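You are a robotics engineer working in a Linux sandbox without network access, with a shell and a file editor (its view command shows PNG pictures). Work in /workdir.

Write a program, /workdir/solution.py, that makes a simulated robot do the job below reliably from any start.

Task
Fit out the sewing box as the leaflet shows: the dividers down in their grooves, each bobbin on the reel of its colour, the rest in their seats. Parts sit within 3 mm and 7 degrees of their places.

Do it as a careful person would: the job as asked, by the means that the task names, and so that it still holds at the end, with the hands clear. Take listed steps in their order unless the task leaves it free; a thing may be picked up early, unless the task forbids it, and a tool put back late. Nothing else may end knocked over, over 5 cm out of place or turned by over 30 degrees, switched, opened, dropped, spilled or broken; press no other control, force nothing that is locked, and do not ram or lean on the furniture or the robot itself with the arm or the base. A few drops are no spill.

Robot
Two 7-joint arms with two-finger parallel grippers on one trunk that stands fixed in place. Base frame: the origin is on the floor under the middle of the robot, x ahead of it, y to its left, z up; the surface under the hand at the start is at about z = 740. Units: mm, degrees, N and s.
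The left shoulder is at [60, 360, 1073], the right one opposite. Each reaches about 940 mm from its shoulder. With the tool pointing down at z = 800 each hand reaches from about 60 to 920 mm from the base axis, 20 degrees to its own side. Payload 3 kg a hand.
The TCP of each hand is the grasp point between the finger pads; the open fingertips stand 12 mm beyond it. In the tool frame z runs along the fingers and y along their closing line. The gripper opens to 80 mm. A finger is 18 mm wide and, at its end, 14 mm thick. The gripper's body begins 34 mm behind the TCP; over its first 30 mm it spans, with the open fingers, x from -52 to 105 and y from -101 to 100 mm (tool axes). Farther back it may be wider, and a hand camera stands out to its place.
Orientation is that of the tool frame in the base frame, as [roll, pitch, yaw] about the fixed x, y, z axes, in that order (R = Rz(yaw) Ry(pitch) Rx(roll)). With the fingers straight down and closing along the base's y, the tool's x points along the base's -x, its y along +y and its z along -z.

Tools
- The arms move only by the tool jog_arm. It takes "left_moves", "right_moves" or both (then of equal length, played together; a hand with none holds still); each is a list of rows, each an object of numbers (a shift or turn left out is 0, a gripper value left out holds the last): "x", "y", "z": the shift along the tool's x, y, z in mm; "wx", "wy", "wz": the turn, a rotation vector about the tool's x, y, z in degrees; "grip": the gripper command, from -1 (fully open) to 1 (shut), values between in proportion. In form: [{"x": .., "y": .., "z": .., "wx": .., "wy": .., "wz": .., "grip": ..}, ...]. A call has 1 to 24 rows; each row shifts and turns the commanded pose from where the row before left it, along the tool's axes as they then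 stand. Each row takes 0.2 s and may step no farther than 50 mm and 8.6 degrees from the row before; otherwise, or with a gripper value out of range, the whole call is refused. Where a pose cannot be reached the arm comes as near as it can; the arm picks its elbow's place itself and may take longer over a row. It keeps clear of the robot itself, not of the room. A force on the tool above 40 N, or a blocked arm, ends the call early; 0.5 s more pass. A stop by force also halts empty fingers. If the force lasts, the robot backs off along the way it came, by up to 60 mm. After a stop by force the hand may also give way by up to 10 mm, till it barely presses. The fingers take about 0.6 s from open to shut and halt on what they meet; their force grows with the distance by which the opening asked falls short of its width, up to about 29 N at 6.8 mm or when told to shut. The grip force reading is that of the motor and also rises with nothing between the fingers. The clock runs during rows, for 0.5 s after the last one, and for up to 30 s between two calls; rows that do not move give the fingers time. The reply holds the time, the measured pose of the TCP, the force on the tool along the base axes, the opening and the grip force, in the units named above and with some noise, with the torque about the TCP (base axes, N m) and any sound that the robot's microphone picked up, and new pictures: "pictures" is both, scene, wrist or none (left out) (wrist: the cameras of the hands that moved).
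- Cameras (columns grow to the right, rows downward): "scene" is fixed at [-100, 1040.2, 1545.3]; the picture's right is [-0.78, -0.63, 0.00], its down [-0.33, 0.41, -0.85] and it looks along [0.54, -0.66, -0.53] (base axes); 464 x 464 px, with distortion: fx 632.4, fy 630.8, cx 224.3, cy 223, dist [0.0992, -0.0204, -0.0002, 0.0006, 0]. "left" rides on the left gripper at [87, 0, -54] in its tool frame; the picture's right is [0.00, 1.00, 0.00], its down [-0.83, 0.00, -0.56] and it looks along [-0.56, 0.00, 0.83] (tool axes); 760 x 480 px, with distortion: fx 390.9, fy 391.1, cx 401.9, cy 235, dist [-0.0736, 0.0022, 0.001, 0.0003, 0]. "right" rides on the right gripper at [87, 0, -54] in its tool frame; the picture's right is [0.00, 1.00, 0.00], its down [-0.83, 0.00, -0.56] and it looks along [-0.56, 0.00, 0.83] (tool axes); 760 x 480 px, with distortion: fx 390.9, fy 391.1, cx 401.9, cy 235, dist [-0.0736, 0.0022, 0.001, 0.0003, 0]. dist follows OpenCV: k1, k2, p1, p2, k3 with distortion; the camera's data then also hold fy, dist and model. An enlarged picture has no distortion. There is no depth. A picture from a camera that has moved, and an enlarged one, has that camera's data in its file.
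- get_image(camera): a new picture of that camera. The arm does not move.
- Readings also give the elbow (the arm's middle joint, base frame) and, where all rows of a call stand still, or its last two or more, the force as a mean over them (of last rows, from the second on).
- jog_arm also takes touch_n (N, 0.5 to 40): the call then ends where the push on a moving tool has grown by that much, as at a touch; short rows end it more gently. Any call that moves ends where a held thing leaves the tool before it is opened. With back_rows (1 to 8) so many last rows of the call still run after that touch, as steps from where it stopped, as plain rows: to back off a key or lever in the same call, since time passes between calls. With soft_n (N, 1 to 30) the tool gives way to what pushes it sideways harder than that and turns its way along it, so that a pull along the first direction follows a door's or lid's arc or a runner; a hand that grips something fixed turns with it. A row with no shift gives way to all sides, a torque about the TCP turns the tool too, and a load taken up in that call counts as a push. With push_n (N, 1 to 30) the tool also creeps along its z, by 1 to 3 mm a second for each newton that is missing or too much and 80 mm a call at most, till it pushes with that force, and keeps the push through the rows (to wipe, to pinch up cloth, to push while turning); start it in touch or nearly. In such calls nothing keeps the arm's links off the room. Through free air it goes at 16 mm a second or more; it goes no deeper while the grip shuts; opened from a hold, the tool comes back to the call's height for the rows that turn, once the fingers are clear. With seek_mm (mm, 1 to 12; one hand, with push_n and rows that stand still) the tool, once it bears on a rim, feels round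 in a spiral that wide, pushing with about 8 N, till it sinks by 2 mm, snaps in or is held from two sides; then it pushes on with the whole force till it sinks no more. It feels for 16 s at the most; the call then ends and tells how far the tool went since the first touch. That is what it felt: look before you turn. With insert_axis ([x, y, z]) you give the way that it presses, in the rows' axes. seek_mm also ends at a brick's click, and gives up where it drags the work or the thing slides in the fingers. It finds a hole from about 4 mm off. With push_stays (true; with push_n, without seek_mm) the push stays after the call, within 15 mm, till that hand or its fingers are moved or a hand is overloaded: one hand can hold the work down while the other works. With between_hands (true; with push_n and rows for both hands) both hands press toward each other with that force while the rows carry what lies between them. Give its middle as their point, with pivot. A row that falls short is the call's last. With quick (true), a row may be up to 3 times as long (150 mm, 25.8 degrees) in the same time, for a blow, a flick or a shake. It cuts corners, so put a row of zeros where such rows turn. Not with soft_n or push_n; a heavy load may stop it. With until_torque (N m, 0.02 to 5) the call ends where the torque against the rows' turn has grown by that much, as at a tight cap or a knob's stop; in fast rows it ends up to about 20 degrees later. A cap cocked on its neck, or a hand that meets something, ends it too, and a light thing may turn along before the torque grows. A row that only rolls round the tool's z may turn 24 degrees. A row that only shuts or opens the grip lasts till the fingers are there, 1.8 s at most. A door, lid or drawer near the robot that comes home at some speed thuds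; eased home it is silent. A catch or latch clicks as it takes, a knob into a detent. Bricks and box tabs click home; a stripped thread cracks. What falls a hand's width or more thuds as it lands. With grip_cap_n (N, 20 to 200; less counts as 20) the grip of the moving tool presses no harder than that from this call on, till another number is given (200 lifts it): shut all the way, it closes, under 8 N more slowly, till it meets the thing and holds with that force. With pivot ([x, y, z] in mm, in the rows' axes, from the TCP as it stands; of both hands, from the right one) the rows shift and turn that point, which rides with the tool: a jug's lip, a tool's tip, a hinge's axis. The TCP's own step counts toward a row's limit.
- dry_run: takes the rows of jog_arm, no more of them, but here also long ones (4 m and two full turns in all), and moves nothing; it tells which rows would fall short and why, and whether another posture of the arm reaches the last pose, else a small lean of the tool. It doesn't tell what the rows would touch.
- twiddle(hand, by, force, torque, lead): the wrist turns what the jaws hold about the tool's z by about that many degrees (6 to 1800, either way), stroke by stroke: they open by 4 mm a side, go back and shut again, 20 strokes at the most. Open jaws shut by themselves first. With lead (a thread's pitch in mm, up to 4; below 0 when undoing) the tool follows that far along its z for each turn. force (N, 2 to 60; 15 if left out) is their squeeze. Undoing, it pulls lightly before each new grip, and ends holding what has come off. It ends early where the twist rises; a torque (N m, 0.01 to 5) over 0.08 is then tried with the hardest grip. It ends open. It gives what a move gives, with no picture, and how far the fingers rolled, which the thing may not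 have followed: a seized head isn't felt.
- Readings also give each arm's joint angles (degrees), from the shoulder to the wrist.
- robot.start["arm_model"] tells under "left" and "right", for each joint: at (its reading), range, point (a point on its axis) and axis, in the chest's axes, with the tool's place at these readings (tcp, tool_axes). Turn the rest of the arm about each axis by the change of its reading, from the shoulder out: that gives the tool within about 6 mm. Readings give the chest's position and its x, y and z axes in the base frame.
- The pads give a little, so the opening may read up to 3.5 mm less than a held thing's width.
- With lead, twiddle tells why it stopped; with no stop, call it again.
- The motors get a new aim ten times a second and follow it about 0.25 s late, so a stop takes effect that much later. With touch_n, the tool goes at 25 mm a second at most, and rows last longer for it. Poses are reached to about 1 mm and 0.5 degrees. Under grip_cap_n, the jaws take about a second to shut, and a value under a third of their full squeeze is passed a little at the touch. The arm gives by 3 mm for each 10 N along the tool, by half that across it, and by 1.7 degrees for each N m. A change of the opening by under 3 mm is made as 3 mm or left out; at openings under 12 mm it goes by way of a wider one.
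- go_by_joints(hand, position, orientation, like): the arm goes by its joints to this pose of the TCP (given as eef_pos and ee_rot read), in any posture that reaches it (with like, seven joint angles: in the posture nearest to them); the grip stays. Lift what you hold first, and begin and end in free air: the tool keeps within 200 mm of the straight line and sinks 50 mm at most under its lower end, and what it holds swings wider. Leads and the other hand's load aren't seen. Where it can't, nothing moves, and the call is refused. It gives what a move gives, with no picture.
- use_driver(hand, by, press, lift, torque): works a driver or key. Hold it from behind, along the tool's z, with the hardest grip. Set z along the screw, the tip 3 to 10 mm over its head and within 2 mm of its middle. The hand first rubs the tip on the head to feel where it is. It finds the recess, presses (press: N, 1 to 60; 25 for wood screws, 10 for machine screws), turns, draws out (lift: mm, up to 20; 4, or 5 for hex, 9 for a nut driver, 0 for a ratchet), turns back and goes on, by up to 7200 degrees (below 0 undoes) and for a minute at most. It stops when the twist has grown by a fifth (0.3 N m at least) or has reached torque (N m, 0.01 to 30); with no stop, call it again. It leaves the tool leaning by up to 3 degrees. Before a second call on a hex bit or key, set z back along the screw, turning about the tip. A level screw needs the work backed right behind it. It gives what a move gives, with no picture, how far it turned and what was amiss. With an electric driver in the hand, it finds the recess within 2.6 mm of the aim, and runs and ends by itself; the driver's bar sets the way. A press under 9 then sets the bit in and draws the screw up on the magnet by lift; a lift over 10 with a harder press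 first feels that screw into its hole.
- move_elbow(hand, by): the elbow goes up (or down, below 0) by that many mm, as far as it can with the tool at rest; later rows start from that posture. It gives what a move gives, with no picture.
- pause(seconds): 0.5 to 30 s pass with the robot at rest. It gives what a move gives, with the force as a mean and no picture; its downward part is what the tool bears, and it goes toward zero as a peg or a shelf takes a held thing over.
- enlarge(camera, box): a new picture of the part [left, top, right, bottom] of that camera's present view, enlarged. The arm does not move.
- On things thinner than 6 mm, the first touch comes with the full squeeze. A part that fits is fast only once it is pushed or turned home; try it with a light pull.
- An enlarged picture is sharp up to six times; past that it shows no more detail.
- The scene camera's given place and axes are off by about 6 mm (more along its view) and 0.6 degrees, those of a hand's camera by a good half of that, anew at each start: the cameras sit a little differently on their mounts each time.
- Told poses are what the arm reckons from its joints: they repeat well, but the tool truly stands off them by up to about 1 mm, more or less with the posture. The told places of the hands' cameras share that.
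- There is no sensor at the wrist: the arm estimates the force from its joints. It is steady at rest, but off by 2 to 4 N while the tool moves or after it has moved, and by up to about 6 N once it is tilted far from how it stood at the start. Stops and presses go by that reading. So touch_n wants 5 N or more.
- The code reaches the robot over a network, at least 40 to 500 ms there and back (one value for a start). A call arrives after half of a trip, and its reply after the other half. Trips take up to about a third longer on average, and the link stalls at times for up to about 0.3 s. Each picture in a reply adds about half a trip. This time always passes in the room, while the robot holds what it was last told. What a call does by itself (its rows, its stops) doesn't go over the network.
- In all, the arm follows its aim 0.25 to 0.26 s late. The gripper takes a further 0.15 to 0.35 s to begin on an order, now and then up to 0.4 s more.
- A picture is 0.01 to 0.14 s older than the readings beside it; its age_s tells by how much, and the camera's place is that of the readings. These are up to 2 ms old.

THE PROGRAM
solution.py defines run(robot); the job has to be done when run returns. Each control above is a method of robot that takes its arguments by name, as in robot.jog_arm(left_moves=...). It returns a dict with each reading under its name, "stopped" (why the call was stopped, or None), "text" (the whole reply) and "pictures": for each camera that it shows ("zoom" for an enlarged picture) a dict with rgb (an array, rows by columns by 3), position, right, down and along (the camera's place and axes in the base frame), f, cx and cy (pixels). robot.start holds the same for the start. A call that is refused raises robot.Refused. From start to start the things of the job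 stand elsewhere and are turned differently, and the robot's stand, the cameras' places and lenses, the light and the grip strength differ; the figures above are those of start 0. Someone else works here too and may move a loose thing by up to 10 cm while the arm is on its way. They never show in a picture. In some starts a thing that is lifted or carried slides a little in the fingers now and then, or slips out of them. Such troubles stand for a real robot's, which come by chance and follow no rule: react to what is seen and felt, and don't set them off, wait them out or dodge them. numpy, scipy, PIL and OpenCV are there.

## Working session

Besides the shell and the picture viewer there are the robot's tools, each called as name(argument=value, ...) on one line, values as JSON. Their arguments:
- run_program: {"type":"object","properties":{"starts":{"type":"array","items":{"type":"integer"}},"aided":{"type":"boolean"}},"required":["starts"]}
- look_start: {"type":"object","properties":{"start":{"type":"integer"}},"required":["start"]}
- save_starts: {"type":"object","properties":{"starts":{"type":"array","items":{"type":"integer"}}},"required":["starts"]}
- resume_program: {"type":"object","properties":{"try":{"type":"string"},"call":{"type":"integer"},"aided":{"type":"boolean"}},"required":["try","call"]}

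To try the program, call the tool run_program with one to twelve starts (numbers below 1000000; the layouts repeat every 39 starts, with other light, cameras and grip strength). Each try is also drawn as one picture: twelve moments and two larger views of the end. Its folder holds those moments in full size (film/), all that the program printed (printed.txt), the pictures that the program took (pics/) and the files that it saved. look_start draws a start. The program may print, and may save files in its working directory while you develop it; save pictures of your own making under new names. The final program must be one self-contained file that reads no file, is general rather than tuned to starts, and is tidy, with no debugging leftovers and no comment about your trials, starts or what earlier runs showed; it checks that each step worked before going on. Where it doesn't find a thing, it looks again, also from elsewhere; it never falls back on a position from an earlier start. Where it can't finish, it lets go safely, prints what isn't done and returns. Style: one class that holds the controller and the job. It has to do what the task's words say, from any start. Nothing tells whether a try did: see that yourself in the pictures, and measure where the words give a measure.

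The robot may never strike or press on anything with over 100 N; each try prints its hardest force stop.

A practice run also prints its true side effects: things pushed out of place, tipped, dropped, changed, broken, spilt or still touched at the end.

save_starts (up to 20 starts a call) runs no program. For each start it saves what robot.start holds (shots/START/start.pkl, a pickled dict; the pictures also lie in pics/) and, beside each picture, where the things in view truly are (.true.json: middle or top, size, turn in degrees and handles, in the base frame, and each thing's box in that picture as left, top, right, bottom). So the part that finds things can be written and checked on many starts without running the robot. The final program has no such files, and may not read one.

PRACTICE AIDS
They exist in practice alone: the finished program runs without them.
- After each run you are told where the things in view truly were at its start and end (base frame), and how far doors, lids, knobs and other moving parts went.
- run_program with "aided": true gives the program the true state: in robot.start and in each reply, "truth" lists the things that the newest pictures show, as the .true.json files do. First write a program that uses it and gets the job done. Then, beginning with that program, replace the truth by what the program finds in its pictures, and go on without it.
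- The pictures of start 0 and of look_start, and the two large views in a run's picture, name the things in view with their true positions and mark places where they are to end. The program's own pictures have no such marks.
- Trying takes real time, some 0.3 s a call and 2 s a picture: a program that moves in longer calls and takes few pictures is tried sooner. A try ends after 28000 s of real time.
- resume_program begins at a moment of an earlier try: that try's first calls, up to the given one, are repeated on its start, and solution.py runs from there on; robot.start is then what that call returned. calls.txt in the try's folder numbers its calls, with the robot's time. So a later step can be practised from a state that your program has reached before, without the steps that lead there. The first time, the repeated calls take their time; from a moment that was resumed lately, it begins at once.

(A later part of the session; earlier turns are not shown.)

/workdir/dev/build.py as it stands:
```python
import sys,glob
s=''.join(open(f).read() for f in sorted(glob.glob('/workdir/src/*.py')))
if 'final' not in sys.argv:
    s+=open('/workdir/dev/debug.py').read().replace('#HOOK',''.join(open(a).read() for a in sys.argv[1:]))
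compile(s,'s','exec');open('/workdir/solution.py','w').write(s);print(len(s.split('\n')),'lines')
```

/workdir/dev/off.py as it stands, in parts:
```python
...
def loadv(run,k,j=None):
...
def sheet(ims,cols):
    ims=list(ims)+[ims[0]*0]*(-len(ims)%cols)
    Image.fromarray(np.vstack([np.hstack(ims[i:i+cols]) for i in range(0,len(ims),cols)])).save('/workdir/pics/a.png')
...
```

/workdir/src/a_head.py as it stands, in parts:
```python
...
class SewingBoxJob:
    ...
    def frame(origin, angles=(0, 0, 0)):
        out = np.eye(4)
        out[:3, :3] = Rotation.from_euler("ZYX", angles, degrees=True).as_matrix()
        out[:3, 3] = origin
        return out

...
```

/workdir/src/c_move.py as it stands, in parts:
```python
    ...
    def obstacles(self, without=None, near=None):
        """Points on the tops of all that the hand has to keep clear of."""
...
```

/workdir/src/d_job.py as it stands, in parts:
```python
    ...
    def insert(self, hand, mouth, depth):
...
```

run_program(starts=[5,6,7,8,9,10,11,12,13,14,15,17], aided=true)

```text
start 5: the program ran to its end; ended at 0 s after 0 calls; force stops 0; side effects: none; picture: runs/014_start5/film.png
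truly, at the start (base frame, mm): sewing box middle [504.0, 205.0, 774.0], turned -86.0 degrees; long divider middle [678.0, 480.0, 759.0], turned -13.0 degrees; short divider middle [670.0, 445.0, 759.0], turned -13.0 degrees; short divider middle [662.0, 410.0, 759.0], turned -13.0 degrees; red cotton reel middle [611.0, -71.0, 760.0], turned 34.0 degrees; red bobbin middle [584.0, -217.0, 746.0], turned -93.0 degrees; yellow cotton reel middle [795.0, -36.0, 760.0], turned -155.0 degrees; yellow bobbin middle [784.0, 254.0, 746.0], turned 43.0 degrees; green cotton reel middle [454.0, -9.0, 760.0], turned 54.0 degrees; green bobbin middle [646.0, -9.0, 746.0], turned 40.0 degrees; blue cotton reel middle [546.0, -8.0, 760.0], turned 123.0 degrees; blue bobbin middle [892.0, -96.0, 746.0], turned -158.0 degrees; purple cotton reel middle [819.0, 26.0, 760.0], turned 1.0 degrees; purple bobbin middle [790.0, -185.0, 746.0], turned 119.0 degrees; needle tube middle [704.0, -176.0, 772.0], turned 4.0 degrees; round tape measure middle [868.0, -204.0, 750.0], turned -17.0 degrees
truly, at the end (base frame, mm): sewing box middle [504.0, 205.0, 774.0], turned -86.0 degrees; long divider middle [678.0, 480.0, 759.0], turned -13.0 degrees; short divider middle [670.0, 445.0, 759.0], turned -13.0 degrees; short divider middle [662.0, 410.0, 759.0], turned -13.0 degrees; red cotton reel middle [611.0, -71.0, 760.0], turned 34.0 degrees; red bobbin middle [584.0, -217.0, 746.0], turned -93.0 degrees; yellow cotton reel middle [795.0, -36.0, 760.0], turned -155.0 degrees; yellow bobbin middle [784.0, 254.0, 746.0], turned 43.0 degrees; green cotton reel middle [454.0, -9.0, 760.0], turned 54.0 degrees; green bobbin middle [646.0, -9.0, 746.0], turned 40.0 degrees; blue cotton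 reel middle [546.0, -8.0, 760.0], turned 123.0 degrees; blue bobbin middle [892.0, -96.0, 746.0], turned -158.0 degrees; purple cotton reel middle [819.0, 26.0, 760.0], turned 1.0 degrees; purple bobbin middle [790.0, -185.0, 746.0], turned 119.0 degrees; needle tube middle [704.0, -176.0, 772.0], turned 4.0 degrees; round tape measure middle [868.0, -204.0, 750.0], turned -17.0 degrees
Traceback (most recent call last):
  File "solution.py", line 1061, in run
    try: SewingBoxJob(R).run()
         ~~~~~~~~~~~~~~~~~~~^^
  File "solution.py", line 947, in run
    self.survey()
    ~~~~~~~~~~~^^
  File "solution.py", line 987, in <lambda>
    old=getattr(SewingBoxJob,name); setattr(SewingBoxJob,name,lambda j,*a,**k:fn(old,j,*a,**k))
                                                                              ~~^^^^^^^^^^^^^^
  File "solution.py", line 1016, in w_survey
    old(j); say('survey',six(j.box),[p.name for p in j.parts if p.frame is None])
    ~~~^^^
  File "solution.py", line 763, in survey
    views = self.overview(shift)
  File "solution.py", line 757, in overview
    views.append(self.look(hand, self.view_pose(hand, target, 420, 0, 34 - slant, 0), opening=80))
                                 ~~~~~~~~~~~~~~^^^^^^^^^^^^^^^^^^^^^^^^^^^^^^^^^^^^^
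TypeError: SewingBoxJob.view_pose() takes 6 positional arguments but 7 were given
#0 end 0 cpu 0

start 6: the program ran to its end; ended at 0 s after 0 calls; force stops 0; side effects: none; picture: runs/014_start6/film.png
truly, at the start (base frame, mm): sewing box middle [683.0, 180.0, 774.0], turned -177.0 degrees; long divider middle [623.0, 438.0, 759.0], turned -23.0 degrees; short divider middle [609.0, 405.0, 759.0], turned -23.0 degrees; short divider middle [595.0, 372.0, 759.0], turned -23.0 degrees; red cotton reel middle [473.0, 110.0, 760.0], turned 59.0 degrees; red bobbin middle [808.0, -196.0, 746.0], turned -179.0 degrees; yellow cotton reel middle [863.0, 122.0, 760.0], turned -122.0 degrees; yellow bobbin middle [592.0, -83.0, 746.0], turned 50.0 degrees; green cotton reel middle [812.0, -279.0, 760.0], turned -161.0 degrees; green bobbin middle [642.0, -70.0, 746.0], turned 116.0 degrees; blue cotton reel middle [906.0, -163.0, 760.0], turned -55.0 degrees; blue bobbin middle [793.0, -72.0, 746.0], turned 167.0 degrees; purple cotton reel middle [491.0, -249.0, 760.0], turned -130.0 degrees; purple bobbin middle [737.0, -6.0, 746.0], turned 127.0 degrees; needle tube middle [736.0, -236.0, 772.0], turned 39.0 degrees; round tape measure middle [454.0, -183.0, 750.0], turned -111.0 degrees
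truly, at the end (base frame, mm): sewing box middle [683.0, 180.0, 774.0], turned -177.0 degrees; long divider middle [623.0, 438.0, 759.0], turned -23.0 degrees; short divider middle [609.0, 405.0, 759.0], turned -23.0 degrees; short divider middle [595.0, 372.0, 759.0], turned -23.0 degrees; red cotton reel middle [473.0, 110.0, 760.0], turned 59.0 degrees; red bobbin middle [808.0, -196.0, 746.0], turned -179.0 degrees; yellow cotton reel middle [863.0, 122.0, 760.0], turned -122.0 degrees; yellow bobbin middle [592.0, -83.0, 746.0], turned 50.0 degrees; green cotton reel middle [812.0, -279.0, 760.0], turned -161.0 degrees; green bobbin middle [642.0, -70.0, 746.0], turned 116.0 degrees; blue cotton reel middle [906.0, -163.0, 760.0], turned -55.0 degrees; blue bobbin middle [793.0, -72.0, 746.0], turned 167.0 degrees; purple cotton reel middle [491.0, -249.0, 760.0], turned -130.0 degrees; purple bobbin middle [737.0, -6.0, 746.0], turned 127.0 degrees; needle tube middle [736.0, -236.0, 772.0], turned 39.0 degrees; round tape measure middle [454.0, -183.0, 750.0], turned -111.0 degrees
Traceback (most recent call last):
  File "solution.py", line 1061, in run
    try: SewingBoxJob(R).run()
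         ~~~~~~~~~~~~~~~~~~~^^
  File "solution.py", line 947, in run
    self.survey()
    ~~~~~~~~~~~^^
  File "solution.py", line 987, in <lambda>
    old=getattr(SewingBoxJob,name); setattr(SewingBoxJob,name,lambda j,*a,**k:fn(old,j,*a,**k))
                                                                              ~~^^^^^^^^^^^^^^
  File "solution.py", line 1016, in w_survey
    old(j); say('survey',six(j.box),[p.name for p in j.parts if p.frame is None])
    ~~~^^^
  File "solution.py", line 763, in survey
    views = self.overview(shift)
  File "solution.py", line 757, in overview
    views.append(self.look(hand, self.view_pose(hand, target, 420, 0, 34 - slant, 0), opening=80))
                                 ~~~~~~~~~~~~~~^^^^^^^^^^^^^^^^^^^^^^^^^^^^^^^^^^^^^
TypeError: SewingBoxJob.view_pose() takes 6 positional arguments but 7 were given
#0 end 0 cpu 0

start 7: the program ran to its end; ended at 0 s after 0 calls; force stops 0; side effects: none; picture: runs/014_start7/film.png
truly, at the start (base frame, mm): sewing box middle [493.0, 118.0, 774.0], turned 174.0 degrees; long divider middle [563.0, 504.0, 759.0], turned 6.0 degrees; short divider middle [567.0, 468.0, 759.0], turned 6.0 degrees; short divider middle [571.0, 433.0, 759.0], turned 6.0 degrees; red cotton reel middle [774.0, -48.0, 760.0], turned -98.0 degrees; red bobbin middle [477.0, -62.0, 746.0], turned -111.0 degrees; yellow cotton reel middle [590.0, -169.0, 760.0], turned -171.0 degrees; yellow bobbin middle [693.0, 232.0, 746.0], turned 125.0 degrees; green cotton reel middle [504.0, 263.0, 760.0], turned 54.0 degrees; green bobbin middle [654.0, 330.0, 746.0], turned -167.0 degrees; blue cotton reel middle [735.0, -118.0, 760.0], turned -158.0 degrees; blue bobbin middle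 [730.0, 33.0, 746.0], turned 156.0 degrees; purple cotton reel middle [682.0, 183.0, 760.0], turned -129.0 degrees; purple bobbin middle [525.0, -98.0, 746.0], turned -130.0 degrees; needle tube middle [757.0, 98.0, 772.0], turned -141.0 degrees; round tape measure middle [592.0, -39.0, 750.0], turned 115.0 degrees
truly, at the end (base frame, mm): sewing box middle [493.0, 118.0, 774.0], turned 174.0 degrees; long divider middle [563.0, 504.0, 759.0], turned 6.0 degrees; short divider middle [567.0, 468.0, 759.0], turned 6.0 degrees; short divider middle [571.0, 433.0, 759.0], turned 6.0 degrees; red cotton reel middle [774.0, -48.0, 760.0], turned -98.0 degrees; red bobbin middle [477.0, -62.0, 746.0], turned -111.0 degrees; yellow cotton reel middle [590.0, -169.0, 760.0], turned -171.0 degrees; yellow bobbin middle [693.0, 232.0, 746.0], turned 125.0 degrees; green cotton reel middle [504.0, 263.0, 760.0], turned 54.0 degrees; green bobbin middle [654.0, 330.0, 746.0], turned -167.0 degrees; blue cotton reel middle [735.0, -118.0, 760.0], turned -158.0 degrees; blue bobbin middle [730.0, 33.0, 746.0], turned 156.0 degrees; purple cotton reel middle [682.0, 183.0, 760.0], turned -129.0 degrees; purple bobbin middle [525.0, -98.0, 746.0], turned -130.0 degrees; needle tube middle [757.0, 98.0, 772.0], turned -141.0 degrees; round tape measure middle [592.0, -39.0, 750.0], turned 115.0 degrees
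Traceback (most recent call last):
  File "solution.py", line 1061, in run
    try: SewingBoxJob(R).run()
         ~~~~~~~~~~~~~~~~~~~^^
  File "solution.py", line 947, in run
    self.survey()
    ~~~~~~~~~~~^^
  File "solution.py", line 987, in <lambda>
    old=getattr(SewingBoxJob,name); setattr(SewingBoxJob,name,lambda j,*a,**k:fn(old,j,*a,**k))
                                                                              ~~^^^^^^^^^^^^^^
  File "solution.py", line 1016, in w_survey
    old(j); say('survey',six(j.box),[p.name for p in j.parts if p.frame is None])
    ~~~^^^
  File "solution.py", line 763, in survey
    views = self.overview(shift)
  File "solution.py", line 757, in overview
    views.append(self.look(hand, self.view_pose(hand, target, 420, 0, 34 - slant, 0), opening=80))
                                 ~~~~~~~~~~~~~~^^^^^^^^^^^^^^^^^^^^^^^^^^^^^^^^^^^^^
TypeError: SewingBoxJob.view_pose() takes 6 positional arguments but 7 were given
#0 end 0 cpu 0

start 8: the program ran to its end; ended at 0 s after 0 calls; force stops 0; side effects: none; picture: runs/014_start8/film.png
truly, at the start (base frame, mm): sewing box middle [654.0, 260.0, 774.0], turned 174.0 degrees; long divider middle [705.0, 494.0, 759.0], turned 28.0 degrees; short divider middle [722.0, 462.0, 759.0], turned 28.0 degrees; short divider middle [739.0, 430.0, 759.0], turned 28.0 degrees; red cotton reel middle [474.0, 150.0, 760.0], turned -171.0 degrees; red bobbin middle [672.0, 31.0, 746.0], turned 7.0 degrees; yellow cotton reel middle [914.0, -152.0, 760.0], turned -149.0 degrees; yellow bobbin middle [602.0, 101.0, 746.0], turned -80.0 degrees; green cotton reel middle [617.0, 25.0, 760.0], turned -37.0 degrees; green bobbin middle [629.0, -32.0, 746.0], turned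 -41.0 degrees; blue cotton reel middle [788.0, -88.0, 760.0], turned -121.0 degrees; blue bobbin middle [475.0, 52.0, 746.0], turned -147.0 degrees; purple cotton reel middle [455.0, -91.0, 760.0], turned 107.0 degrees; purple bobbin middle [567.0, -19.0, 746.0], turned 141.0 degrees; needle tube middle [789.0, -2.0, 772.0], turned 48.0 degrees; round tape measure middle [780.0, 112.0, 750.0], turned 107.0 degrees
truly, at the end (base frame, mm): sewing box middle [654.0, 260.0, 774.0], turned 174.0 degrees; long divider middle [705.0, 494.0, 759.0], turned 28.0 degrees; short divider middle [722.0, 462.0, 759.0], turned 28.0 degrees; short divider middle [739.0, 430.0, 759.0], turned 28.0 degrees; red cotton reel middle [474.0, 150.0, 760.0], turned -171.0 degrees; red bobbin middle [672.0, 31.0, 746.0], turned 7.0 degrees; yellow cotton reel middle [914.0, -152.0, 760.0], turned -149.0 degrees; yellow bobbin middle [602.0, 101.0, 746.0], turned -80.0 degrees; green cotton reel middle [617.0, 25.0, 760.0], turned -37.0 degrees; green bobbin middle [629.0, -32.0, 746.0], turned -41.0 degrees; blue cotton reel middle [788.0, -88.0, 760.0], turned -121.0 degrees; blue bobbin middle [475.0, 52.0, 746.0], turned -147.0 degrees; purple cotton reel middle [455.0, -91.0, 760.0], turned 107.0 degrees; purple bobbin middle [567.0, -19.0, 746.0], turned 141.0 degrees; needle tube middle [789.0, -2.0, 772.0], turned 48.0 degrees; round tape measure middle [780.0, 112.0, 750.0], turned 107.0 degrees
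Traceback (most recent call last):
  File "solution.py", line 1061, in run
    try: SewingBoxJob(R).run()
         ~~~~~~~~~~~~~~~~~~~^^
  File "solution.py", line 947, in run
    self.survey()
    ~~~~~~~~~~~^^
  File "solution.py", line 987, in <lambda>
    old=getattr(SewingBoxJob,name); setattr(SewingBoxJob,name,lambda j,*a,**k:fn(old,j,*a,**k))
                                                                              ~~^^^^^^^^^^^^^^
  File "solution.py", line 1016, in w_survey
    old(j); say('survey',six(j.box),[p.name for p in j.parts if p.frame is None])
    ~~~^^^
  File "solution.py", line 763, in survey
    views = self.overview(shift)
  File "solution.py", line 757, in overview
    views.append(self.look(hand, self.view_pose(hand, target, 420, 0, 34 - slant, 0), opening=80))
                                 ~~~~~~~~~~~~~~^^^^^^^^^^^^^^^^^^^^^^^^^^^^^^^^^^^^^
TypeError: SewingBoxJob.view_pose() takes 6 positional arguments but 7 were given
#0 end 0 cpu 0

start 9: the program ran to its end; ended at 0 s after 0 calls; force stops 0; side effects: none; picture: runs/014_start9/film.png
truly, at the start (base frame, mm): sewing box middle [674.0, 134.0, 774.0], turned -91.0 degrees; long divider middle [722.0, 437.0, 759.0], turned -30.0 degrees; short divider middle [704.0, 406.0, 759.0], turned -30.0 degrees; short divider middle [686.0, 375.0, 759.0], turned -30.0 degrees; red cotton reel middle [864.0, -223.0, 760.0], turned 93.0 degrees; red bobbin middle [495.0, 120.0, 746.0], turned -142.0 degrees; yellow cotton reel middle [744.0, -114.0, 760.0], turned 111.0 degrees; yellow bobbin middle [448.0, 70.0, 746.0], turned -130.0 degrees; green cotton reel middle [819.0, -94.0, 760.0], turned 13.0 degrees; green bobbin middle [507.0, 22.0, 746.0], turned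 93.0 degrees; blue cotton reel middle [585.0, -43.0, 760.0], turned 152.0 degrees; blue bobbin middle [747.0, -341.0, 746.0], turned -169.0 degrees; purple cotton reel middle [831.0, 141.0, 760.0], turned 96.0 degrees; purple bobbin middle [710.0, -238.0, 746.0], turned 101.0 degrees; needle tube middle [770.0, -196.0, 772.0], turned 152.0 degrees; round tape measure middle [678.0, -181.0, 750.0], turned -154.0 degrees
truly, at the end (base frame, mm): sewing box middle [674.0, 134.0, 774.0], turned -91.0 degrees; long divider middle [722.0, 437.0, 759.0], turned -30.0 degrees; short divider middle [704.0, 406.0, 759.0], turned -30.0 degrees; short divider middle [686.0, 375.0, 759.0], turned -30.0 degrees; red cotton reel middle [864.0, -223.0, 760.0], turned 93.0 degrees; red bobbin middle [495.0, 120.0, 746.0], turned -142.0 degrees; yellow cotton reel middle [744.0, -114.0, 760.0], turned 111.0 degrees; yellow bobbin middle [448.0, 70.0, 746.0], turned -130.0 degrees; green cotton reel middle [819.0, -94.0, 760.0], turned 13.0 degrees; green bobbin middle [507.0, 22.0, 746.0], turned 93.0 degrees; blue cotton reel middle [585.0, -43.0, 760.0], turned 152.0 degrees; blue bobbin middle [747.0, -341.0, 746.0], turned -169.0 degrees; purple cotton reel middle [831.0, 141.0, 760.0], turned 96.0 degrees; purple bobbin middle [710.0, -238.0, 746.0], turned 101.0 degrees; needle tube middle [770.0, -196.0, 772.0], turned 152.0 degrees; round tape measure middle [678.0, -181.0, 750.0], turned -154.0 degrees
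Traceback (most recent call last):
  File "solution.py", line 1061, in run
    try: SewingBoxJob(R).run()
         ~~~~~~~~~~~~~~~~~~~^^
  File "solution.py", line 947, in run
    self.survey()
    ~~~~~~~~~~~^^
  File "solution.py", line 987, in <lambda>
    old=getattr(SewingBoxJob,name); setattr(SewingBoxJob,name,lambda j,*a,**k:fn(old,j,*a,**k))
                                                                              ~~^^^^^^^^^^^^^^
  File "solution.py", line 1016, in w_survey
    old(j); say('survey',six(j.box),[p.name for p in j.parts if p.frame is None])
    ~~~^^^
  File "solution.py", line 763, in survey
    views = self.overview(shift)
  File "solution.py", line 757, in overview
    views.append(self.look(hand, self.view_pose(hand, target, 420, 0, 34 - slant, 0), opening=80))
                                 ~~~~~~~~~~~~~~^^^^^^^^^^^^^^^^^^^^^^^^^^^^^^^^^^^^^
TypeError: SewingBoxJob.view_pose() takes 6 positional arguments but 7 were given
#0 end 0 cpu 0

start 10: the program ran to its end; ended at 0 s after 0 calls; force stops 0; side effects: none; picture: runs/014_start10/film.png
truly, at the start (base frame, mm): sewing box middle [608.0, 178.0, 774.0], turned -92.0 degrees; long divider middle [619.0, 450.0, 759.0], turned -14.0 degrees; short divider middle [610.0, 415.0, 759.0], turned -14.0 degrees; short divider middle [601.0, 380.0, 759.0], turned -14.0 degrees; red cotton reel middle [564.0, -5.0, 760.0], turned 34.0 degrees; red bobbin middle [715.0, -67.0, 746.0], turned 53.0 degrees; yellow cotton reel middle [671.0, -282.0, 760.0], turned -13.0 degrees; yellow bobbin middle [787.0, 42.0, 746.0], turned 145.0 degrees; green cotton reel middle [583.0, -232.0, 760.0], turned 96.0 degrees; green bobbin middle [734.0, 95.0, 746.0], turned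 95.0 degrees; blue cotton reel middle [458.0, 209.0, 760.0], turned 108.0 degrees; blue bobbin middle [776.0, 235.0, 746.0], turned 14.0 degrees; purple cotton reel middle [527.0, -68.0, 760.0], turned 133.0 degrees; purple bobbin middle [796.0, -237.0, 746.0], turned 68.0 degrees; needle tube middle [659.0, -5.0, 772.0], turned 111.0 degrees; round tape measure middle [856.0, -178.0, 750.0], turned 53.0 degrees
truly, at the end (base frame, mm): sewing box middle [608.0, 178.0, 774.0], turned -92.0 degrees; long divider middle [619.0, 450.0, 759.0], turned -14.0 degrees; short divider middle [610.0, 415.0, 759.0], turned -14.0 degrees; short divider middle [601.0, 380.0, 759.0], turned -14.0 degrees; red cotton reel middle [564.0, -5.0, 760.0], turned 34.0 degrees; red bobbin middle [715.0, -67.0, 746.0], turned 53.0 degrees; yellow cotton reel middle [671.0, -282.0, 760.0], turned -13.0 degrees; yellow bobbin middle [787.0, 42.0, 746.0], turned 145.0 degrees; green cotton reel middle [583.0, -232.0, 760.0], turned 96.0 degrees; green bobbin middle [734.0, 95.0, 746.0], turned 95.0 degrees; blue cotton reel middle [458.0, 209.0, 760.0], turned 108.0 degrees; blue bobbin middle [776.0, 235.0, 746.0], turned 14.0 degrees; purple cotton reel middle [527.0, -68.0, 760.0], turned 133.0 degrees; purple bobbin middle [796.0, -237.0, 746.0], turned 68.0 degrees; needle tube middle [659.0, -5.0, 772.0], turned 111.0 degrees; round tape measure middle [856.0, -178.0, 750.0], turned 53.0 degrees
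Traceback (most recent call last):
  File "solution.py", line 1061, in run
    try: SewingBoxJob(R).run()
         ~~~~~~~~~~~~~~~~~~~^^
  File "solution.py", line 947, in run
    self.survey()
    ~~~~~~~~~~~^^
  File "solution.py", line 987, in <lambda>
    old=getattr(SewingBoxJob,name); setattr(SewingBoxJob,name,lambda j,*a,**k:fn(old,j,*a,**k))
                                                                              ~~^^^^^^^^^^^^^^
  File "solution.py", line 1016, in w_survey
    old(j); say('survey',six(j.box),[p.name for p in j.parts if p.frame is None])
    ~~~^^^
  File "solution.py", line 763, in survey
    views = self.overview(shift)
  File "solution.py", line 757, in overview
    views.append(self.look(hand, self.view_pose(hand, target, 420, 0, 34 - slant, 0), opening=80))
                                 ~~~~~~~~~~~~~~^^^^^^^^^^^^^^^^^^^^^^^^^^^^^^^^^^^^^
TypeError: SewingBoxJob.view_pose() takes 6 positional arguments but 7 were given
#0 end 0 cpu 0

start 11: the program ran to its end; ended at 0 s after 0 calls; force stops 0; side effects: none; picture: runs/014_start11/film.png
truly, at the start (base frame, mm): sewing box middle [522.0, 308.0, 774.0], turned -8.0 degrees; long divider middle [575.0, 526.0, 759.0], turned -8.0 degrees; short divider middle [570.0, 490.0, 759.0], turned -8.0 degrees; short divider middle [565.0, 455.0, 759.0], turned -8.0 degrees; red cotton reel middle [699.0, 89.0, 760.0], turned -174.0 degrees; red bobbin middle [535.0, 51.0, 746.0], turned 3.0 degrees; yellow cotton reel middle [765.0, -148.0, 760.0], turned 41.0 degrees; yellow bobbin middle [695.0, -184.0, 746.0], turned -78.0 degrees; green cotton reel middle [538.0, 6.0, 760.0], turned -146.0 degrees; green bobbin middle [684.0, 171.0, 746.0], turned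 24.0 degrees; blue cotton reel middle [631.0, -57.0, 760.0], turned 133.0 degrees; blue bobbin middle [527.0, 107.0, 746.0], turned 145.0 degrees; purple cotton reel middle [474.0, -4.0, 760.0], turned 73.0 degrees; purple bobbin middle [753.0, 26.0, 746.0], turned -135.0 degrees; needle tube middle [755.0, 88.0, 772.0], turned 8.0 degrees; round tape measure middle [602.0, 51.0, 750.0], turned -127.0 degrees
truly, at the end (base frame, mm): sewing box middle [522.0, 308.0, 774.0], turned -8.0 degrees; long divider middle [575.0, 526.0, 759.0], turned -8.0 degrees; short divider middle [570.0, 490.0, 759.0], turned -8.0 degrees; short divider middle [565.0, 455.0, 759.0], turned -8.0 degrees; red cotton reel middle [699.0, 89.0, 760.0], turned -174.0 degrees; red bobbin middle [535.0, 51.0, 746.0], turned 3.0 degrees; yellow cotton reel middle [765.0, -148.0, 760.0], turned 41.0 degrees; yellow bobbin middle [695.0, -184.0, 746.0], turned -78.0 degrees; green cotton reel middle [538.0, 6.0, 760.0], turned -146.0 degrees; green bobbin middle [684.0, 171.0, 746.0], turned 24.0 degrees; blue cotton reel middle [631.0, -57.0, 760.0], turned 133.0 degrees; blue bobbin middle [527.0, 107.0, 746.0], turned 145.0 degrees; purple cotton reel middle [474.0, -4.0, 760.0], turned 73.0 degrees; purple bobbin middle [753.0, 26.0, 746.0], turned -135.0 degrees; needle tube middle [755.0, 88.0, 772.0], turned 8.0 degrees; round tape measure middle [602.0, 51.0, 750.0], turned -127.0 degrees
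Traceback (most recent call last):
  File "solution.py", line 1061, in run
    try: SewingBoxJob(R).run()
         ~~~~~~~~~~~~~~~~~~~^^
  File "solution.py", line 947, in run
    self.survey()
    ~~~~~~~~~~~^^
  File "solution.py", line 987, in <lambda>
    old=getattr(SewingBoxJob,name); setattr(SewingBoxJob,name,lambda j,*a,**k:fn(old,j,*a,**k))
                                                                              ~~^^^^^^^^^^^^^^
  File "solution.py", line 1016, in w_survey
    old(j); say('survey',six(j.box),[p.name for p in j.parts if p.frame is None])
    ~~~^^^
  File "solution.py", line 763, in survey
    views = self.overview(shift)
  File "solution.py", line 757, in overview
    views.append(self.look(hand, self.view_pose(hand, target, 420, 0, 34 - slant, 0), opening=80))
                                 ~~~~~~~~~~~~~~^^^^^^^^^^^^^^^^^^^^^^^^^^^^^^^^^^^^^
TypeError: SewingBoxJob.view_pose() takes 6 positional arguments but 7 were given
#0 end 0 cpu 0

start 12: the program ran to its end; ended at 0 s after 0 calls; force stops 0; side effects: none; picture: runs/014_start12/film.png
truly, at the start (base frame, mm): sewing box middle [492.0, 216.0, 774.0], turned 176.0 degrees; long divider middle [564.0, 448.0, 759.0], turned 2.0 degrees; short divider middle [566.0, 412.0, 759.0], turned 2.0 degrees; short divider middle [567.0, 376.0, 759.0], turned 2.0 degrees; red cotton reel middle [819.0, -112.0, 760.0], turned -143.0 degrees; red bobbin middle [608.0, -318.0, 746.0], turned 120.0 degrees; yellow cotton reel middle [527.0, -131.0, 760.0], turned -175.0 degrees; yellow bobbin middle [887.0, -142.0, 746.0], turned 148.0 degrees; green cotton reel middle [600.0, -145.0, 760.0], turned -109.0 degrees; green bobbin middle [709.0, 198.0, 746.0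], turned -100.0 degrees; blue cotton reel middle [660.0, -165.0, 760.0], turned -143.0 degrees; blue bobbin middle [718.0, -21.0, 746.0], turned 109.0 degrees; purple cotton reel middle [470.0, -36.0, 760.0], turned 115.0 degrees; purple bobbin middle [654.0, -226.0, 746.0], turned -159.0 degrees; needle tube middle [613.0, 66.0, 772.0], turned 149.0 degrees; round tape measure middle [411.0, -193.0, 750.0], turned -80.0 degrees
truly, at the end (base frame, mm): sewing box middle [492.0, 216.0, 774.0], turned 176.0 degrees; long divider middle [564.0, 448.0, 759.0], turned 2.0 degrees; short divider middle [566.0, 412.0, 759.0], turned 2.0 degrees; short divider middle [567.0, 376.0, 759.0], turned 2.0 degrees; red cotton reel middle [819.0, -112.0, 760.0], turned -143.0 degrees; red bobbin middle [608.0, -318.0, 746.0], turned 120.0 degrees; yellow cotton reel middle [527.0, -131.0, 760.0], turned -175.0 degrees; yellow bobbin middle [887.0, -142.0, 746.0], turned 148.0 degrees; green cotton reel middle [600.0, -145.0, 760.0], turned -109.0 degrees; green bobbin middle [709.0, 198.0, 746.0], turned -100.0 degrees; blue cotton reel middle [660.0, -165.0, 760.0], turned -143.0 degrees; blue bobbin middle [718.0, -21.0, 746.0], turned 109.0 degrees; purple cotton reel middle [470.0, -36.0, 760.0], turned 115.0 degrees; purple bobbin middle [654.0, -226.0, 746.0], turned -159.0 degrees; needle tube middle [613.0, 66.0, 772.0], turned 149.0 degrees; round tape measure middle [411.0, -193.0, 750.0], turned -80.0 degrees
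Traceback (most recent call last):
  File "solution.py", line 1061, in run
    try: SewingBoxJob(R).run()
         ~~~~~~~~~~~~~~~~~~~^^
  File "solution.py", line 947, in run
    self.survey()
    ~~~~~~~~~~~^^
  File "solution.py", line 987, in <lambda>
    old=getattr(SewingBoxJob,name); setattr(SewingBoxJob,name,lambda j,*a,**k:fn(old,j,*a,**k))
                                                                              ~~^^^^^^^^^^^^^^
  File "solution.py", line 1016, in w_survey
    old(j); say('survey',six(j.box),[p.name for p in j.parts if p.frame is None])
    ~~~^^^
  File "solution.py", line 763, in survey
    views = self.overview(shift)
  File "solution.py", line 757, in overview
    views.append(self.look(hand, self.view_pose(hand, target, 420, 0, 34 - slant, 0), opening=80))
                                 ~~~~~~~~~~~~~~^^^^^^^^^^^^^^^^^^^^^^^^^^^^^^^^^^^^^
TypeError: SewingBoxJob.view_pose() takes 6 positional arguments but 7 were given
#0 end 0 cpu 0

start 13: the program ran to its end; ended at 0 s after 0 calls; force stops 0; side effects: none; picture: runs/014_start13/film.png
truly, at the start (base frame, mm): sewing box middle [598.0, 205.0, 774.0], turned -170.0 degrees; long divider middle [652.0, 492.0, 759.0], turned 5.0 degrees; short divider middle [655.0, 456.0, 759.0], turned 5.0 degrees; short divider middle [658.0, 420.0, 759.0], turned 5.0 degrees; red cotton reel middle [745.0, -107.0, 760.0], turned -108.0 degrees; red bobbin middle [578.0, 32.0, 746.0], turned -29.0 degrees; yellow cotton reel middle [357.0, -129.0, 760.0], turned -104.0 degrees; yellow bobbin middle [609.0, -15.0, 746.0], turned 69.0 degrees; green cotton reel middle [704.0, 45.0, 760.0], turned -53.0 degrees; green bobbin middle [347.0, -57.0, 746.0], turned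 167.0 degrees; blue cotton reel middle [628.0, 38.0, 760.0], turned 146.0 degrees; blue bobbin middle [359.0, 98.0, 746.0], turned -54.0 degrees; purple cotton reel middle [735.0, -255.0, 760.0], turned -1.0 degrees; purple bobbin middle [647.0, -124.0, 746.0], turned -158.0 degrees; needle tube middle [833.0, -248.0, 772.0], turned 128.0 degrees; round tape measure middle [560.0, -74.0, 750.0], turned 99.0 degrees
truly, at the end (base frame, mm): sewing box middle [598.0, 205.0, 774.0], turned -170.0 degrees; long divider middle [652.0, 492.0, 759.0], turned 5.0 degrees; short divider middle [655.0, 456.0, 759.0], turned 5.0 degrees; short divider middle [658.0, 420.0, 759.0], turned 5.0 degrees; red cotton reel middle [745.0, -107.0, 760.0], turned -108.0 degrees; red bobbin middle [578.0, 32.0, 746.0], turned -29.0 degrees; yellow cotton reel middle [357.0, -129.0, 760.0], turned -104.0 degrees; yellow bobbin middle [609.0, -15.0, 746.0], turned 69.0 degrees; green cotton reel middle [704.0, 45.0, 760.0], turned -53.0 degrees; green bobbin middle [347.0, -57.0, 746.0], turned 167.0 degrees; blue cotton reel middle [628.0, 38.0, 760.0], turned 146.0 degrees; blue bobbin middle [359.0, 98.0, 746.0], turned -54.0 degrees; purple cotton reel middle [735.0, -255.0, 760.0], turned -1.0 degrees; purple bobbin middle [647.0, -124.0, 746.0], turned -158.0 degrees; needle tube middle [833.0, -248.0, 772.0], turned 128.0 degrees; round tape measure middle [560.0, -74.0, 750.0], turned 99.0 degrees
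Traceback (most recent call last):
  File "solution.py", line 1061, in run
    try: SewingBoxJob(R).run()
         ~~~~~~~~~~~~~~~~~~~^^
  File "solution.py", line 947, in run
    self.survey()
    ~~~~~~~~~~~^^
  File "solution.py", line 987, in <lambda>
    old=getattr(SewingBoxJob,name); setattr(SewingBoxJob,name,lambda j,*a,**k:fn(old,j,*a,**k))
                                                                              ~~^^^^^^^^^^^^^^
  File "solution.py", line 1016, in w_survey
    old(j); say('survey',six(j.box),[p.name for p in j.parts if p.frame is None])
    ~~~^^^
  File "solution.py", line 763, in survey
    views = self.overview(shift)
  File "solution.py", line 757, in overview
    views.append(self.look(hand, self.view_pose(hand, target, 420, 0, 34 - slant, 0), opening=80))
                                 ~~~~~~~~~~~~~~^^^^^^^^^^^^^^^^^^^^^^^^^^^^^^^^^^^^^
TypeError: SewingBoxJob.view_pose() takes 6 positional arguments but 7 were given
#0 end 0 cpu 0

start 14: the program ran to its end; ended at 0 s after 0 calls; force stops 0; side effects: none; picture: runs/014_start14/film.png
truly, at the start (base frame, mm): sewing box middle [695.0, 200.0, 774.0], turned -82.0 degrees; long divider middle [662.0, 470.0, 759.0], turned -23.0 degrees; short divider middle [648.0, 437.0, 759.0], turned -23.0 degrees; short divider middle [634.0, 404.0, 759.0], turned -23.0 degrees; red cotton reel middle [509.0, 196.0, 760.0], turned 135.0 degrees; red bobbin middle [525.0, 119.0, 746.0], turned 77.0 degrees; yellow cotton reel middle [618.0, -163.0, 760.0], turned -158.0 degrees; yellow bobbin middle [734.0, -16.0, 746.0], turned -135.0 degrees; green cotton reel middle [555.0, -141.0, 760.0], turned -146.0 degrees; green bobbin middle [489.0, -159.0, 746.0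], turned -87.0 degrees; blue cotton reel middle [927.0, -141.0, 760.0], turned 43.0 degrees; blue bobbin middle [780.0, -152.0, 746.0], turned 165.0 degrees; purple cotton reel middle [718.0, -106.0, 760.0], turned -89.0 degrees; purple bobbin middle [580.0, -33.0, 746.0], turned 49.0 degrees; needle tube middle [516.0, -254.0, 772.0], turned 125.0 degrees; round tape measure middle [837.0, -84.0, 750.0], turned -115.0 degrees
truly, at the end (base frame, mm): sewing box middle [695.0, 200.0, 774.0], turned -82.0 degrees; long divider middle [662.0, 470.0, 759.0], turned -23.0 degrees; short divider middle [648.0, 437.0, 759.0], turned -23.0 degrees; short divider middle [634.0, 404.0, 759.0], turned -23.0 degrees; red cotton reel middle [509.0, 196.0, 760.0], turned 135.0 degrees; red bobbin middle [525.0, 119.0, 746.0], turned 77.0 degrees; yellow cotton reel middle [618.0, -163.0, 760.0], turned -158.0 degrees; yellow bobbin middle [734.0, -16.0, 746.0], turned -135.0 degrees; green cotton reel middle [555.0, -141.0, 760.0], turned -146.0 degrees; green bobbin middle [489.0, -159.0, 746.0], turned -87.0 degrees; blue cotton reel middle [927.0, -141.0, 760.0], turned 43.0 degrees; blue bobbin middle [780.0, -152.0, 746.0], turned 165.0 degrees; purple cotton reel middle [718.0, -106.0, 760.0], turned -89.0 degrees; purple bobbin middle [580.0, -33.0, 746.0], turned 49.0 degrees; needle tube middle [516.0, -254.0, 772.0], turned 125.0 degrees; round tape measure middle [837.0, -84.0, 750.0], turned -115.0 degrees
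Traceback (most recent call last):
  File "solution.py", line 1061, in run
    try: SewingBoxJob(R).run()
         ~~~~~~~~~~~~~~~~~~~^^
  File "solution.py", line 947, in run
    self.survey()
    ~~~~~~~~~~~^^
  File "solution.py", line 987, in <lambda>
    old=getattr(SewingBoxJob,name); setattr(SewingBoxJob,name,lambda j,*a,**k:fn(old,j,*a,**k))
                                                                              ~~^^^^^^^^^^^^^^
  File "solution.py", line 1016, in w_survey
    old(j); say('survey',six(j.box),[p.name for p in j.parts if p.frame is None])
    ~~~^^^
  File "solution.py", line 763, in survey
    views = self.overview(shift)
  File "solution.py", line 757, in overview
    views.append(self.look(hand, self.view_pose(hand, target, 420, 0, 34 - slant, 0), opening=80))
                                 ~~~~~~~~~~~~~~^^^^^^^^^^^^^^^^^^^^^^^^^^^^^^^^^^^^^
TypeError: SewingBoxJob.view_pose() takes 6 positional arguments but 7 were given
#0 end 0 cpu 0

start 15: the program ran to its end; ended at 0 s after 0 calls; force stops 0; side effects: none; picture: runs/014_start15/film.png
truly, at the start (base frame, mm): sewing box middle [507.0, 246.0, 774.0], turned -111.0 degrees; long divider middle [705.0, 493.0, 759.0], turned 23.0 degrees; short divider middle [720.0, 460.0, 759.0], turned 23.0 degrees; short divider middle [734.0, 427.0, 759.0], turned 23.0 degrees; red cotton reel middle [558.0, -81.0, 760.0], turned -173.0 degrees; red bobbin middle [721.0, 315.0, 746.0], turned -12.0 degrees; yellow cotton reel middle [713.0, -30.0, 760.0], turned -110.0 degrees; yellow bobbin middle [659.0, -148.0, 746.0], turned 99.0 degrees; green cotton reel middle [552.0, -222.0, 760.0], turned -111.0 degrees; green bobbin middle [522.0, -19.0, 746.0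], turned 121.0 degrees; blue cotton reel middle [500.0, 45.0, 760.0], turned 61.0 degrees; blue bobbin middle [764.0, 250.0, 746.0], turned -97.0 degrees; purple cotton reel middle [732.0, -221.0, 760.0], turned -56.0 degrees; purple bobbin middle [688.0, 109.0, 746.0], turned 97.0 degrees; needle tube middle [743.0, 38.0, 772.0], turned 143.0 degrees; round tape measure middle [652.0, 7.0, 750.0], turned -81.0 degrees
truly, at the end (base frame, mm): sewing box middle [507.0, 246.0, 774.0], turned -111.0 degrees; long divider middle [705.0, 493.0, 759.0], turned 23.0 degrees; short divider middle [720.0, 460.0, 759.0], turned 23.0 degrees; short divider middle [734.0, 427.0, 759.0], turned 23.0 degrees; red cotton reel middle [558.0, -81.0, 760.0], turned -173.0 degrees; red bobbin middle [721.0, 315.0, 746.0], turned -12.0 degrees; yellow cotton reel middle [713.0, -30.0, 760.0], turned -110.0 degrees; yellow bobbin middle [659.0, -148.0, 746.0], turned 99.0 degrees; green cotton reel middle [552.0, -222.0, 760.0], turned -111.0 degrees; green bobbin middle [522.0, -19.0, 746.0], turned 121.0 degrees; blue cotton reel middle [500.0, 45.0, 760.0], turned 61.0 degrees; blue bobbin middle [764.0, 250.0, 746.0], turned -97.0 degrees; purple cotton reel middle [732.0, -221.0, 760.0], turned -56.0 degrees; purple bobbin middle [688.0, 109.0, 746.0], turned 97.0 degrees; needle tube middle [743.0, 38.0, 772.0], turned 143.0 degrees; round tape measure middle [652.0, 7.0, 750.0], turned -81.0 degrees
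Traceback (most recent call last):
  File "solution.py", line 1061, in run
    try: SewingBoxJob(R).run()
         ~~~~~~~~~~~~~~~~~~~^^
  File "solution.py", line 947, in run
    self.survey()
    ~~~~~~~~~~~^^
  File "solution.py", line 987, in <lambda>
    old=getattr(SewingBoxJob,name); setattr(SewingBoxJob,name,lambda j,*a,**k:fn(old,j,*a,**k))
                                                                              ~~^^^^^^^^^^^^^^
  File "solution.py", line 1016, in w_survey
    old(j); say('survey',six(j.box),[p.name for p in j.parts if p.frame is None])
    ~~~^^^
  File "solution.py", line 763, in survey
    views = self.overview(shift)
  File "solution.py", line 757, in overview
    views.append(self.look(hand, self.view_pose(hand, target, 420, 0, 34 - slant, 0), opening=80))
                                 ~~~~~~~~~~~~~~^^^^^^^^^^^^^^^^^^^^^^^^^^^^^^^^^^^^^
TypeError: SewingBoxJob.view_pose() takes 6 positional arguments but 7 were given
#0 end 0 cpu 0

start 17: the program ran to its end; ended at 0 s after 0 calls; force stops 0; side effects: none; picture: runs/014_start17/film.png
truly, at the start (base frame, mm): sewing box middle [619.0, 121.0, 774.0], turned 176.0 degrees; long divider middle [635.0, 378.0, 759.0], turned -28.0 degrees; short divider middle [618.0, 346.0, 759.0], turned -28.0 degrees; short divider middle [602.0, 314.0, 759.0], turned -28.0 degrees; red cotton reel middle [734.0, -396.0, 760.0], turned -171.0 degrees; red bobbin middle [722.0, -110.0, 746.0], turned -20.0 degrees; yellow cotton reel middle [524.0, -325.0, 760.0], turned 177.0 degrees; yellow bobbin middle [491.0, -161.0, 746.0], turned -100.0 degrees; green cotton reel middle [365.0, -153.0, 760.0], turned -34.0 degrees; green bobbin middle [434.0, -23.0, 746.0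], turned 82.0 degrees; blue cotton reel middle [584.0, -8.0, 760.0], turned -177.0 degrees; blue bobbin middle [776.0, -5.0, 746.0], turned 47.0 degrees; purple cotton reel middle [653.0, -153.0, 760.0], turned -21.0 degrees; purple bobbin middle [798.0, -117.0, 746.0], turned -95.0 degrees; needle tube middle [562.0, -167.0, 772.0], turned -107.0 degrees; round tape measure middle [928.0, -189.0, 750.0], turned 2.0 degrees
truly, at the end (base frame, mm): sewing box middle [619.0, 121.0, 774.0], turned 176.0 degrees; long divider middle [635.0, 378.0, 759.0], turned -28.0 degrees; short divider middle [618.0, 346.0, 759.0], turned -28.0 degrees; short divider middle [602.0, 314.0, 759.0], turned -28.0 degrees; red cotton reel middle [734.0, -396.0, 760.0], turned -171.0 degrees; red bobbin middle [722.0, -110.0, 746.0], turned -20.0 degrees; yellow cotton reel middle [524.0, -325.0, 760.0], turned 177.0 degrees; yellow bobbin middle [491.0, -161.0, 746.0], turned -100.0 degrees; green cotton reel middle [365.0, -153.0, 760.0], turned -34.0 degrees; green bobbin middle [434.0, -23.0, 746.0], turned 82.0 degrees; blue cotton reel middle [584.0, -8.0, 760.0], turned -177.0 degrees; blue bobbin middle [776.0, -5.0, 746.0], turned 47.0 degrees; purple cotton reel middle [653.0, -153.0, 760.0], turned -21.0 degrees; purple bobbin middle [798.0, -117.0, 746.0], turned -95.0 degrees; needle tube middle [562.0, -167.0, 772.0], turned -107.0 degrees; round tape measure middle [928.0, -189.0, 750.0], turned 2.0 degrees
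Traceback (most recent call last):
  File "solution.py", line 1061, in run
    try: SewingBoxJob(R).run()
         ~~~~~~~~~~~~~~~~~~~^^
  File "solution.py", line 947, in run
    self.survey()
    ~~~~~~~~~~~^^
  File "solution.py", line 987, in <lambda>
    old=getattr(SewingBoxJob,name); setattr(SewingBoxJob,name,lambda j,*a,**k:fn(old,j,*a,**k))
                                                                              ~~^^^^^^^^^^^^^^
  File "solution.py", line 1016, in w_survey
    old(j); say('survey',six(j.box),[p.name for p in j.parts if p.frame is None])
    ~~~^^^
  File "solution.py", line 763, in survey
    views = self.overview(shift)
  File "solution.py", line 757, in overview
    views.append(self.look(hand, self.view_pose(hand, target, 420, 0, 34 - slant, 0), opening=80))
                                 ~~~~~~~~~~~~~~^^^^^^^^^^^^^^^^^^^^^^^^^^^^^^^^^^^^^
TypeError: SewingBoxJob.view_pose() takes 6 positional arguments but 7 were given
#0 end 0 cpu 0
```

```bash
cd /workdir && sed -i 's/34 - slant, 0)/34 - slant)/' src/d_job.py && grep -n "in_reach" src/*.py; python3 -m pyflakes --version 2>&1 | head -1; python3 -c "import pylint" 2>&1 | tail -1; python3 dev/build.py dev/h_stat.py
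```

```text
python3.13: No module named pyflakes
ModuleNotFoundError: No module named 'pylint'
1064 lines
```

run_program(starts=[14], aided=true)

```text
start 14: the program ran to its end; ended at 427 s after 155 calls; force stops 0; side effects: none; picture: runs/015_start14/film.png
truly, at the start (base frame, mm): sewing box middle [695.0, 200.0, 774.0], turned -82.0 degrees; long divider middle [662.0, 470.0, 759.0], turned -23.0 degrees; short divider middle [648.0, 437.0, 759.0], turned -23.0 degrees; short divider middle [634.0, 404.0, 759.0], turned -23.0 degrees; red cotton reel middle [509.0, 196.0, 760.0], turned 135.0 degrees; red bobbin middle [525.0, 119.0, 746.0], turned 77.0 degrees; yellow cotton reel middle [618.0, -163.0, 760.0], turned -158.0 degrees; yellow bobbin middle [734.0, -16.0, 746.0], turned -135.0 degrees; green cotton reel middle [555.0, -141.0, 760.0], turned -146.0 degrees; green bobbin middle [489.0, -159.0, 746.0], turned -87.0 degrees; blue cotton reel middle [927.0, -141.0, 760.0], turned 43.0 degrees; blue bobbin middle [780.0, -152.0, 746.0], turned 165.0 degrees; purple cotton reel middle [718.0, -106.0, 760.0], turned -89.0 degrees; purple bobbin middle [580.0, -33.0, 746.0], turned 49.0 degrees; needle tube middle [516.0, -254.0, 772.0], turned 125.0 degrees; round tape measure middle [837.0, -84.0, 750.0], turned -115.0 degrees
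truly, at the end (base frame, mm): sewing box middle [695.0, 200.0, 774.0], turned -82.0 degrees; long divider middle [695.0, 200.0, 765.0], turned -82.0 degrees; short divider middle [689.0, 245.0, 765.0], turned 8.0 degrees; short divider middle [702.0, 155.0, 765.0], turned 8.0 degrees; red cotton reel middle [719.0, 314.0, 772.0], turned 83.0 degrees; red bobbin middle [719.0, 313.0, 798.0], turned 100.0 degrees; yellow cotton reel middle [726.0, 272.0, 772.0], turned 175.0 degrees; yellow bobbin middle [725.0, 273.0, 798.0], turned -96.0 degrees; green cotton reel middle [732.0, 225.0, 772.0], turned -158.0 degrees; green bobbin middle [489.0, -159.0, 746.0], turned -87.0 degrees; blue cotton reel middle [744.0, 138.0, 772.0], turned -101.0 degrees; blue bobbin middle [780.0, -152.0, 746.0], turned 165.0 degrees; purple cotton reel middle [750.0, 97.0, 772.0], turned 29.0 degrees; purple bobbin middle [580.0, -33.0, 746.0], turned 49.0 degrees; needle tube middle [516.0, -254.0, 772.0], turned 125.0 degrees; round tape measure middle [837.0, -84.0, 750.0], turned -115.0 degrees
#18 survey [695.25 199.85 740.2    0.     0.   -82.01] []
#41 insert failed
#45 insert failed
#99 set_aside
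#145 green bobbin no hand can get at it
#147 find_again
#149 green bobbin no hand can get at it
#149 find_again
#151 green bobbin no hand can get at it
#151 find_again
#153 green bobbin no hand can get at it
#153 green bobbin False 26 s
not done: green bobbin
#155 end 426.6 cpu 19
```

```bash
cd /workdir && sed -n '/===== first/,/===== second/p' runs/015_start14/log.txt | grep -vE " n4  p" | cut -c1-150 | tail -26; python3 - <<'E'
import sys;sys.path.insert(0,'/workdir/dev')
from off import *
j,v=loadv('015_start14',149);p=j.P['green bobbin'];print(p.frame[:3,3])
obs=j.obstacles(p,p.frame[:3,3]);d=np.linalg.norm(obs[:,:2]-p.frame[:2,3],axis=1);print(obs[np.argsort(d)[:3]]-p.frame[:3,3])
for q in j.parts:
    if not q.done: print(q.name,q.frame[:2,3],end='; ')
ims=[np.ascontiguousarray(v.rgb[::-1,::-1])]
t=(j.table*120+(j.room>0)*100).astype(np.uint8)[::-1,::-1];t=cv2.resize(t,(760,480),interpolation=0);ims.append(np.dstack([t]*3))
sheet(ims,2)
E
```

```text
      align check_box [-0.02 -0.5   0.    0.    0.    0.04] 0.83
#39 t131.0 l n2  p[673.8, 242.6, 807.7] r[-179.9, 0.0, -171.8] F[0.0, 1.0, 1.4] T[-0.06, 0.09, 0.09] w3.1  
#40 t136.0 l n21  p[674.2, 242.1, 800.4] r[-179.9, 0.0, -171.8] F[-0.1, 2.7, 1.8] T[-0.23, 0.17, 0.03] w3.1  
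#41 t138.9 l n11 {'touch_n': 8} p[674.6, 242.3, 780.2] r[-179.9, 0.0, -171.8] F[1.3, 1.3, 0.2] T[-0.06, 0.19, 0.1] w3.1  
      insert False from [  -0.38   -0.43   29.07    0.16   -0.16 -179.86] to [   0.03    0.32    1.57    0.16   -0.16 -179.86]
    insert failed
#42 t140.3 l n3  p[673.4, 242.0, 850.0] r[-179.9, 0.0, -171.8] F[-0.1, 1.1, -1.4] T[-0.13, 0.13, -0.02] w3.1  
      true [ 0.17 -0.02  0.57] 0
      align check_held [-0.   -0.    0.   -0.   -0.    0.02] 0.86
      align check_box [-0.1   0.18  0.    0.    0.    0.05] 0.79
#43 t141.6 l n2  p[674.2, 242.5, 808.2] r[-180.0, 0.0, -171.8] F[0.4, 0.5, 0.4] T[0.06, 0.09, -0.06] w3.1  
#44 t146.5 l n21  p[674.3, 242.5, 800.4] r[-179.9, 0.0, -171.8] F[1.2, 1.1, -1.4] T[-0.06, 0.24, -0.06] w3.1  
#45 t149.4 l n11 {'touch_n': 8} p[674.6, 242.7, 780.5] r[-179.9, 0.0, -171.8] F[-0.5, 2.1, 0.5] T[-0.17, 0.12, -0.04] w3.1  
      insert False from [  -0.07    0.06   29.57    0.     -0.16 -179.92] to [  -0.17    0.49    1.87    0.16   -0.16 -179.92]
    insert failed
#46 t150.8 l n3  p[673.7, 242.6, 849.7] r[-180.0, 0.0, -171.8] F[-0.1, 1.8, -0.7] T[-0.01, -0.06, 0.03] w3.1  
      true [-0.44 -0.71  0.27] 0
      align check_held [-0.01  0.02  0.   -0.   -0.   -0.03] 0.86
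      align check_box [0.05 0.28 0.   0.   0.   0.01] 0.77
#47 t152.1 l n2  p[673.9, 243.0, 808.2] r[-179.9, 0.0, -171.8] F[0.5, 0.2, -0.1] T[-0.04, 0.16, -0.06] w3.1  
#48 t157.1 l n21  p[674.2, 243.0, 801.0] r[-179.9, 0.0, -171.9] F[0.6, 1.3, 0.6] T[-0.23, 0.13, -0.13] w3.1  
#49 t160.0 l n11 {'touch_n': 8} p[674.7, 242.8, 780.0] r[-179.9, 0.0, -171.8] F[-0.2, 2.2, -0.5] T[-0.09, 0.1, 0.0] w3.1  
      insert True from [  -0.32   -0.24   29.57    0.16   -0.16 -179.9 ] to [  -0.01    0.52    1.37    0.16   -0.16 -179.9 ]
#50 t161.8 l n1  p[674.7, 242.9, 780.0] r[-179.9, 0.0, -171.8] F[-0.3, 2.3, -0.3] T[-0.1, 0.08, 0.01] w12.1  
#51 t163.2 l n3  p[673.9, 242.3, 840.2] r[-179.9, 0.0, -171.8] F[0.8, 2.7, 0.6] T[-0.26, 0.23, 0.14] w12.1  
===== second short divider 51
[857.82 783.01 740.  ]
[[ -0.38 -45.23  10.5 ]
 [ -0.38 -45.23   0.  ]
 [  1.41 -45.23  11.7 ]]
green bobbin [857.82 783.01]; blue bobbin [858.33 727.51]; purple bobbin [578.65 -33.37]; thimble [641.22 -33.25]; needle tube [ 515.4 -254.3]; pincushion [ 877.02 -244.93]; tape measure [835.73 -83.73]; 
```

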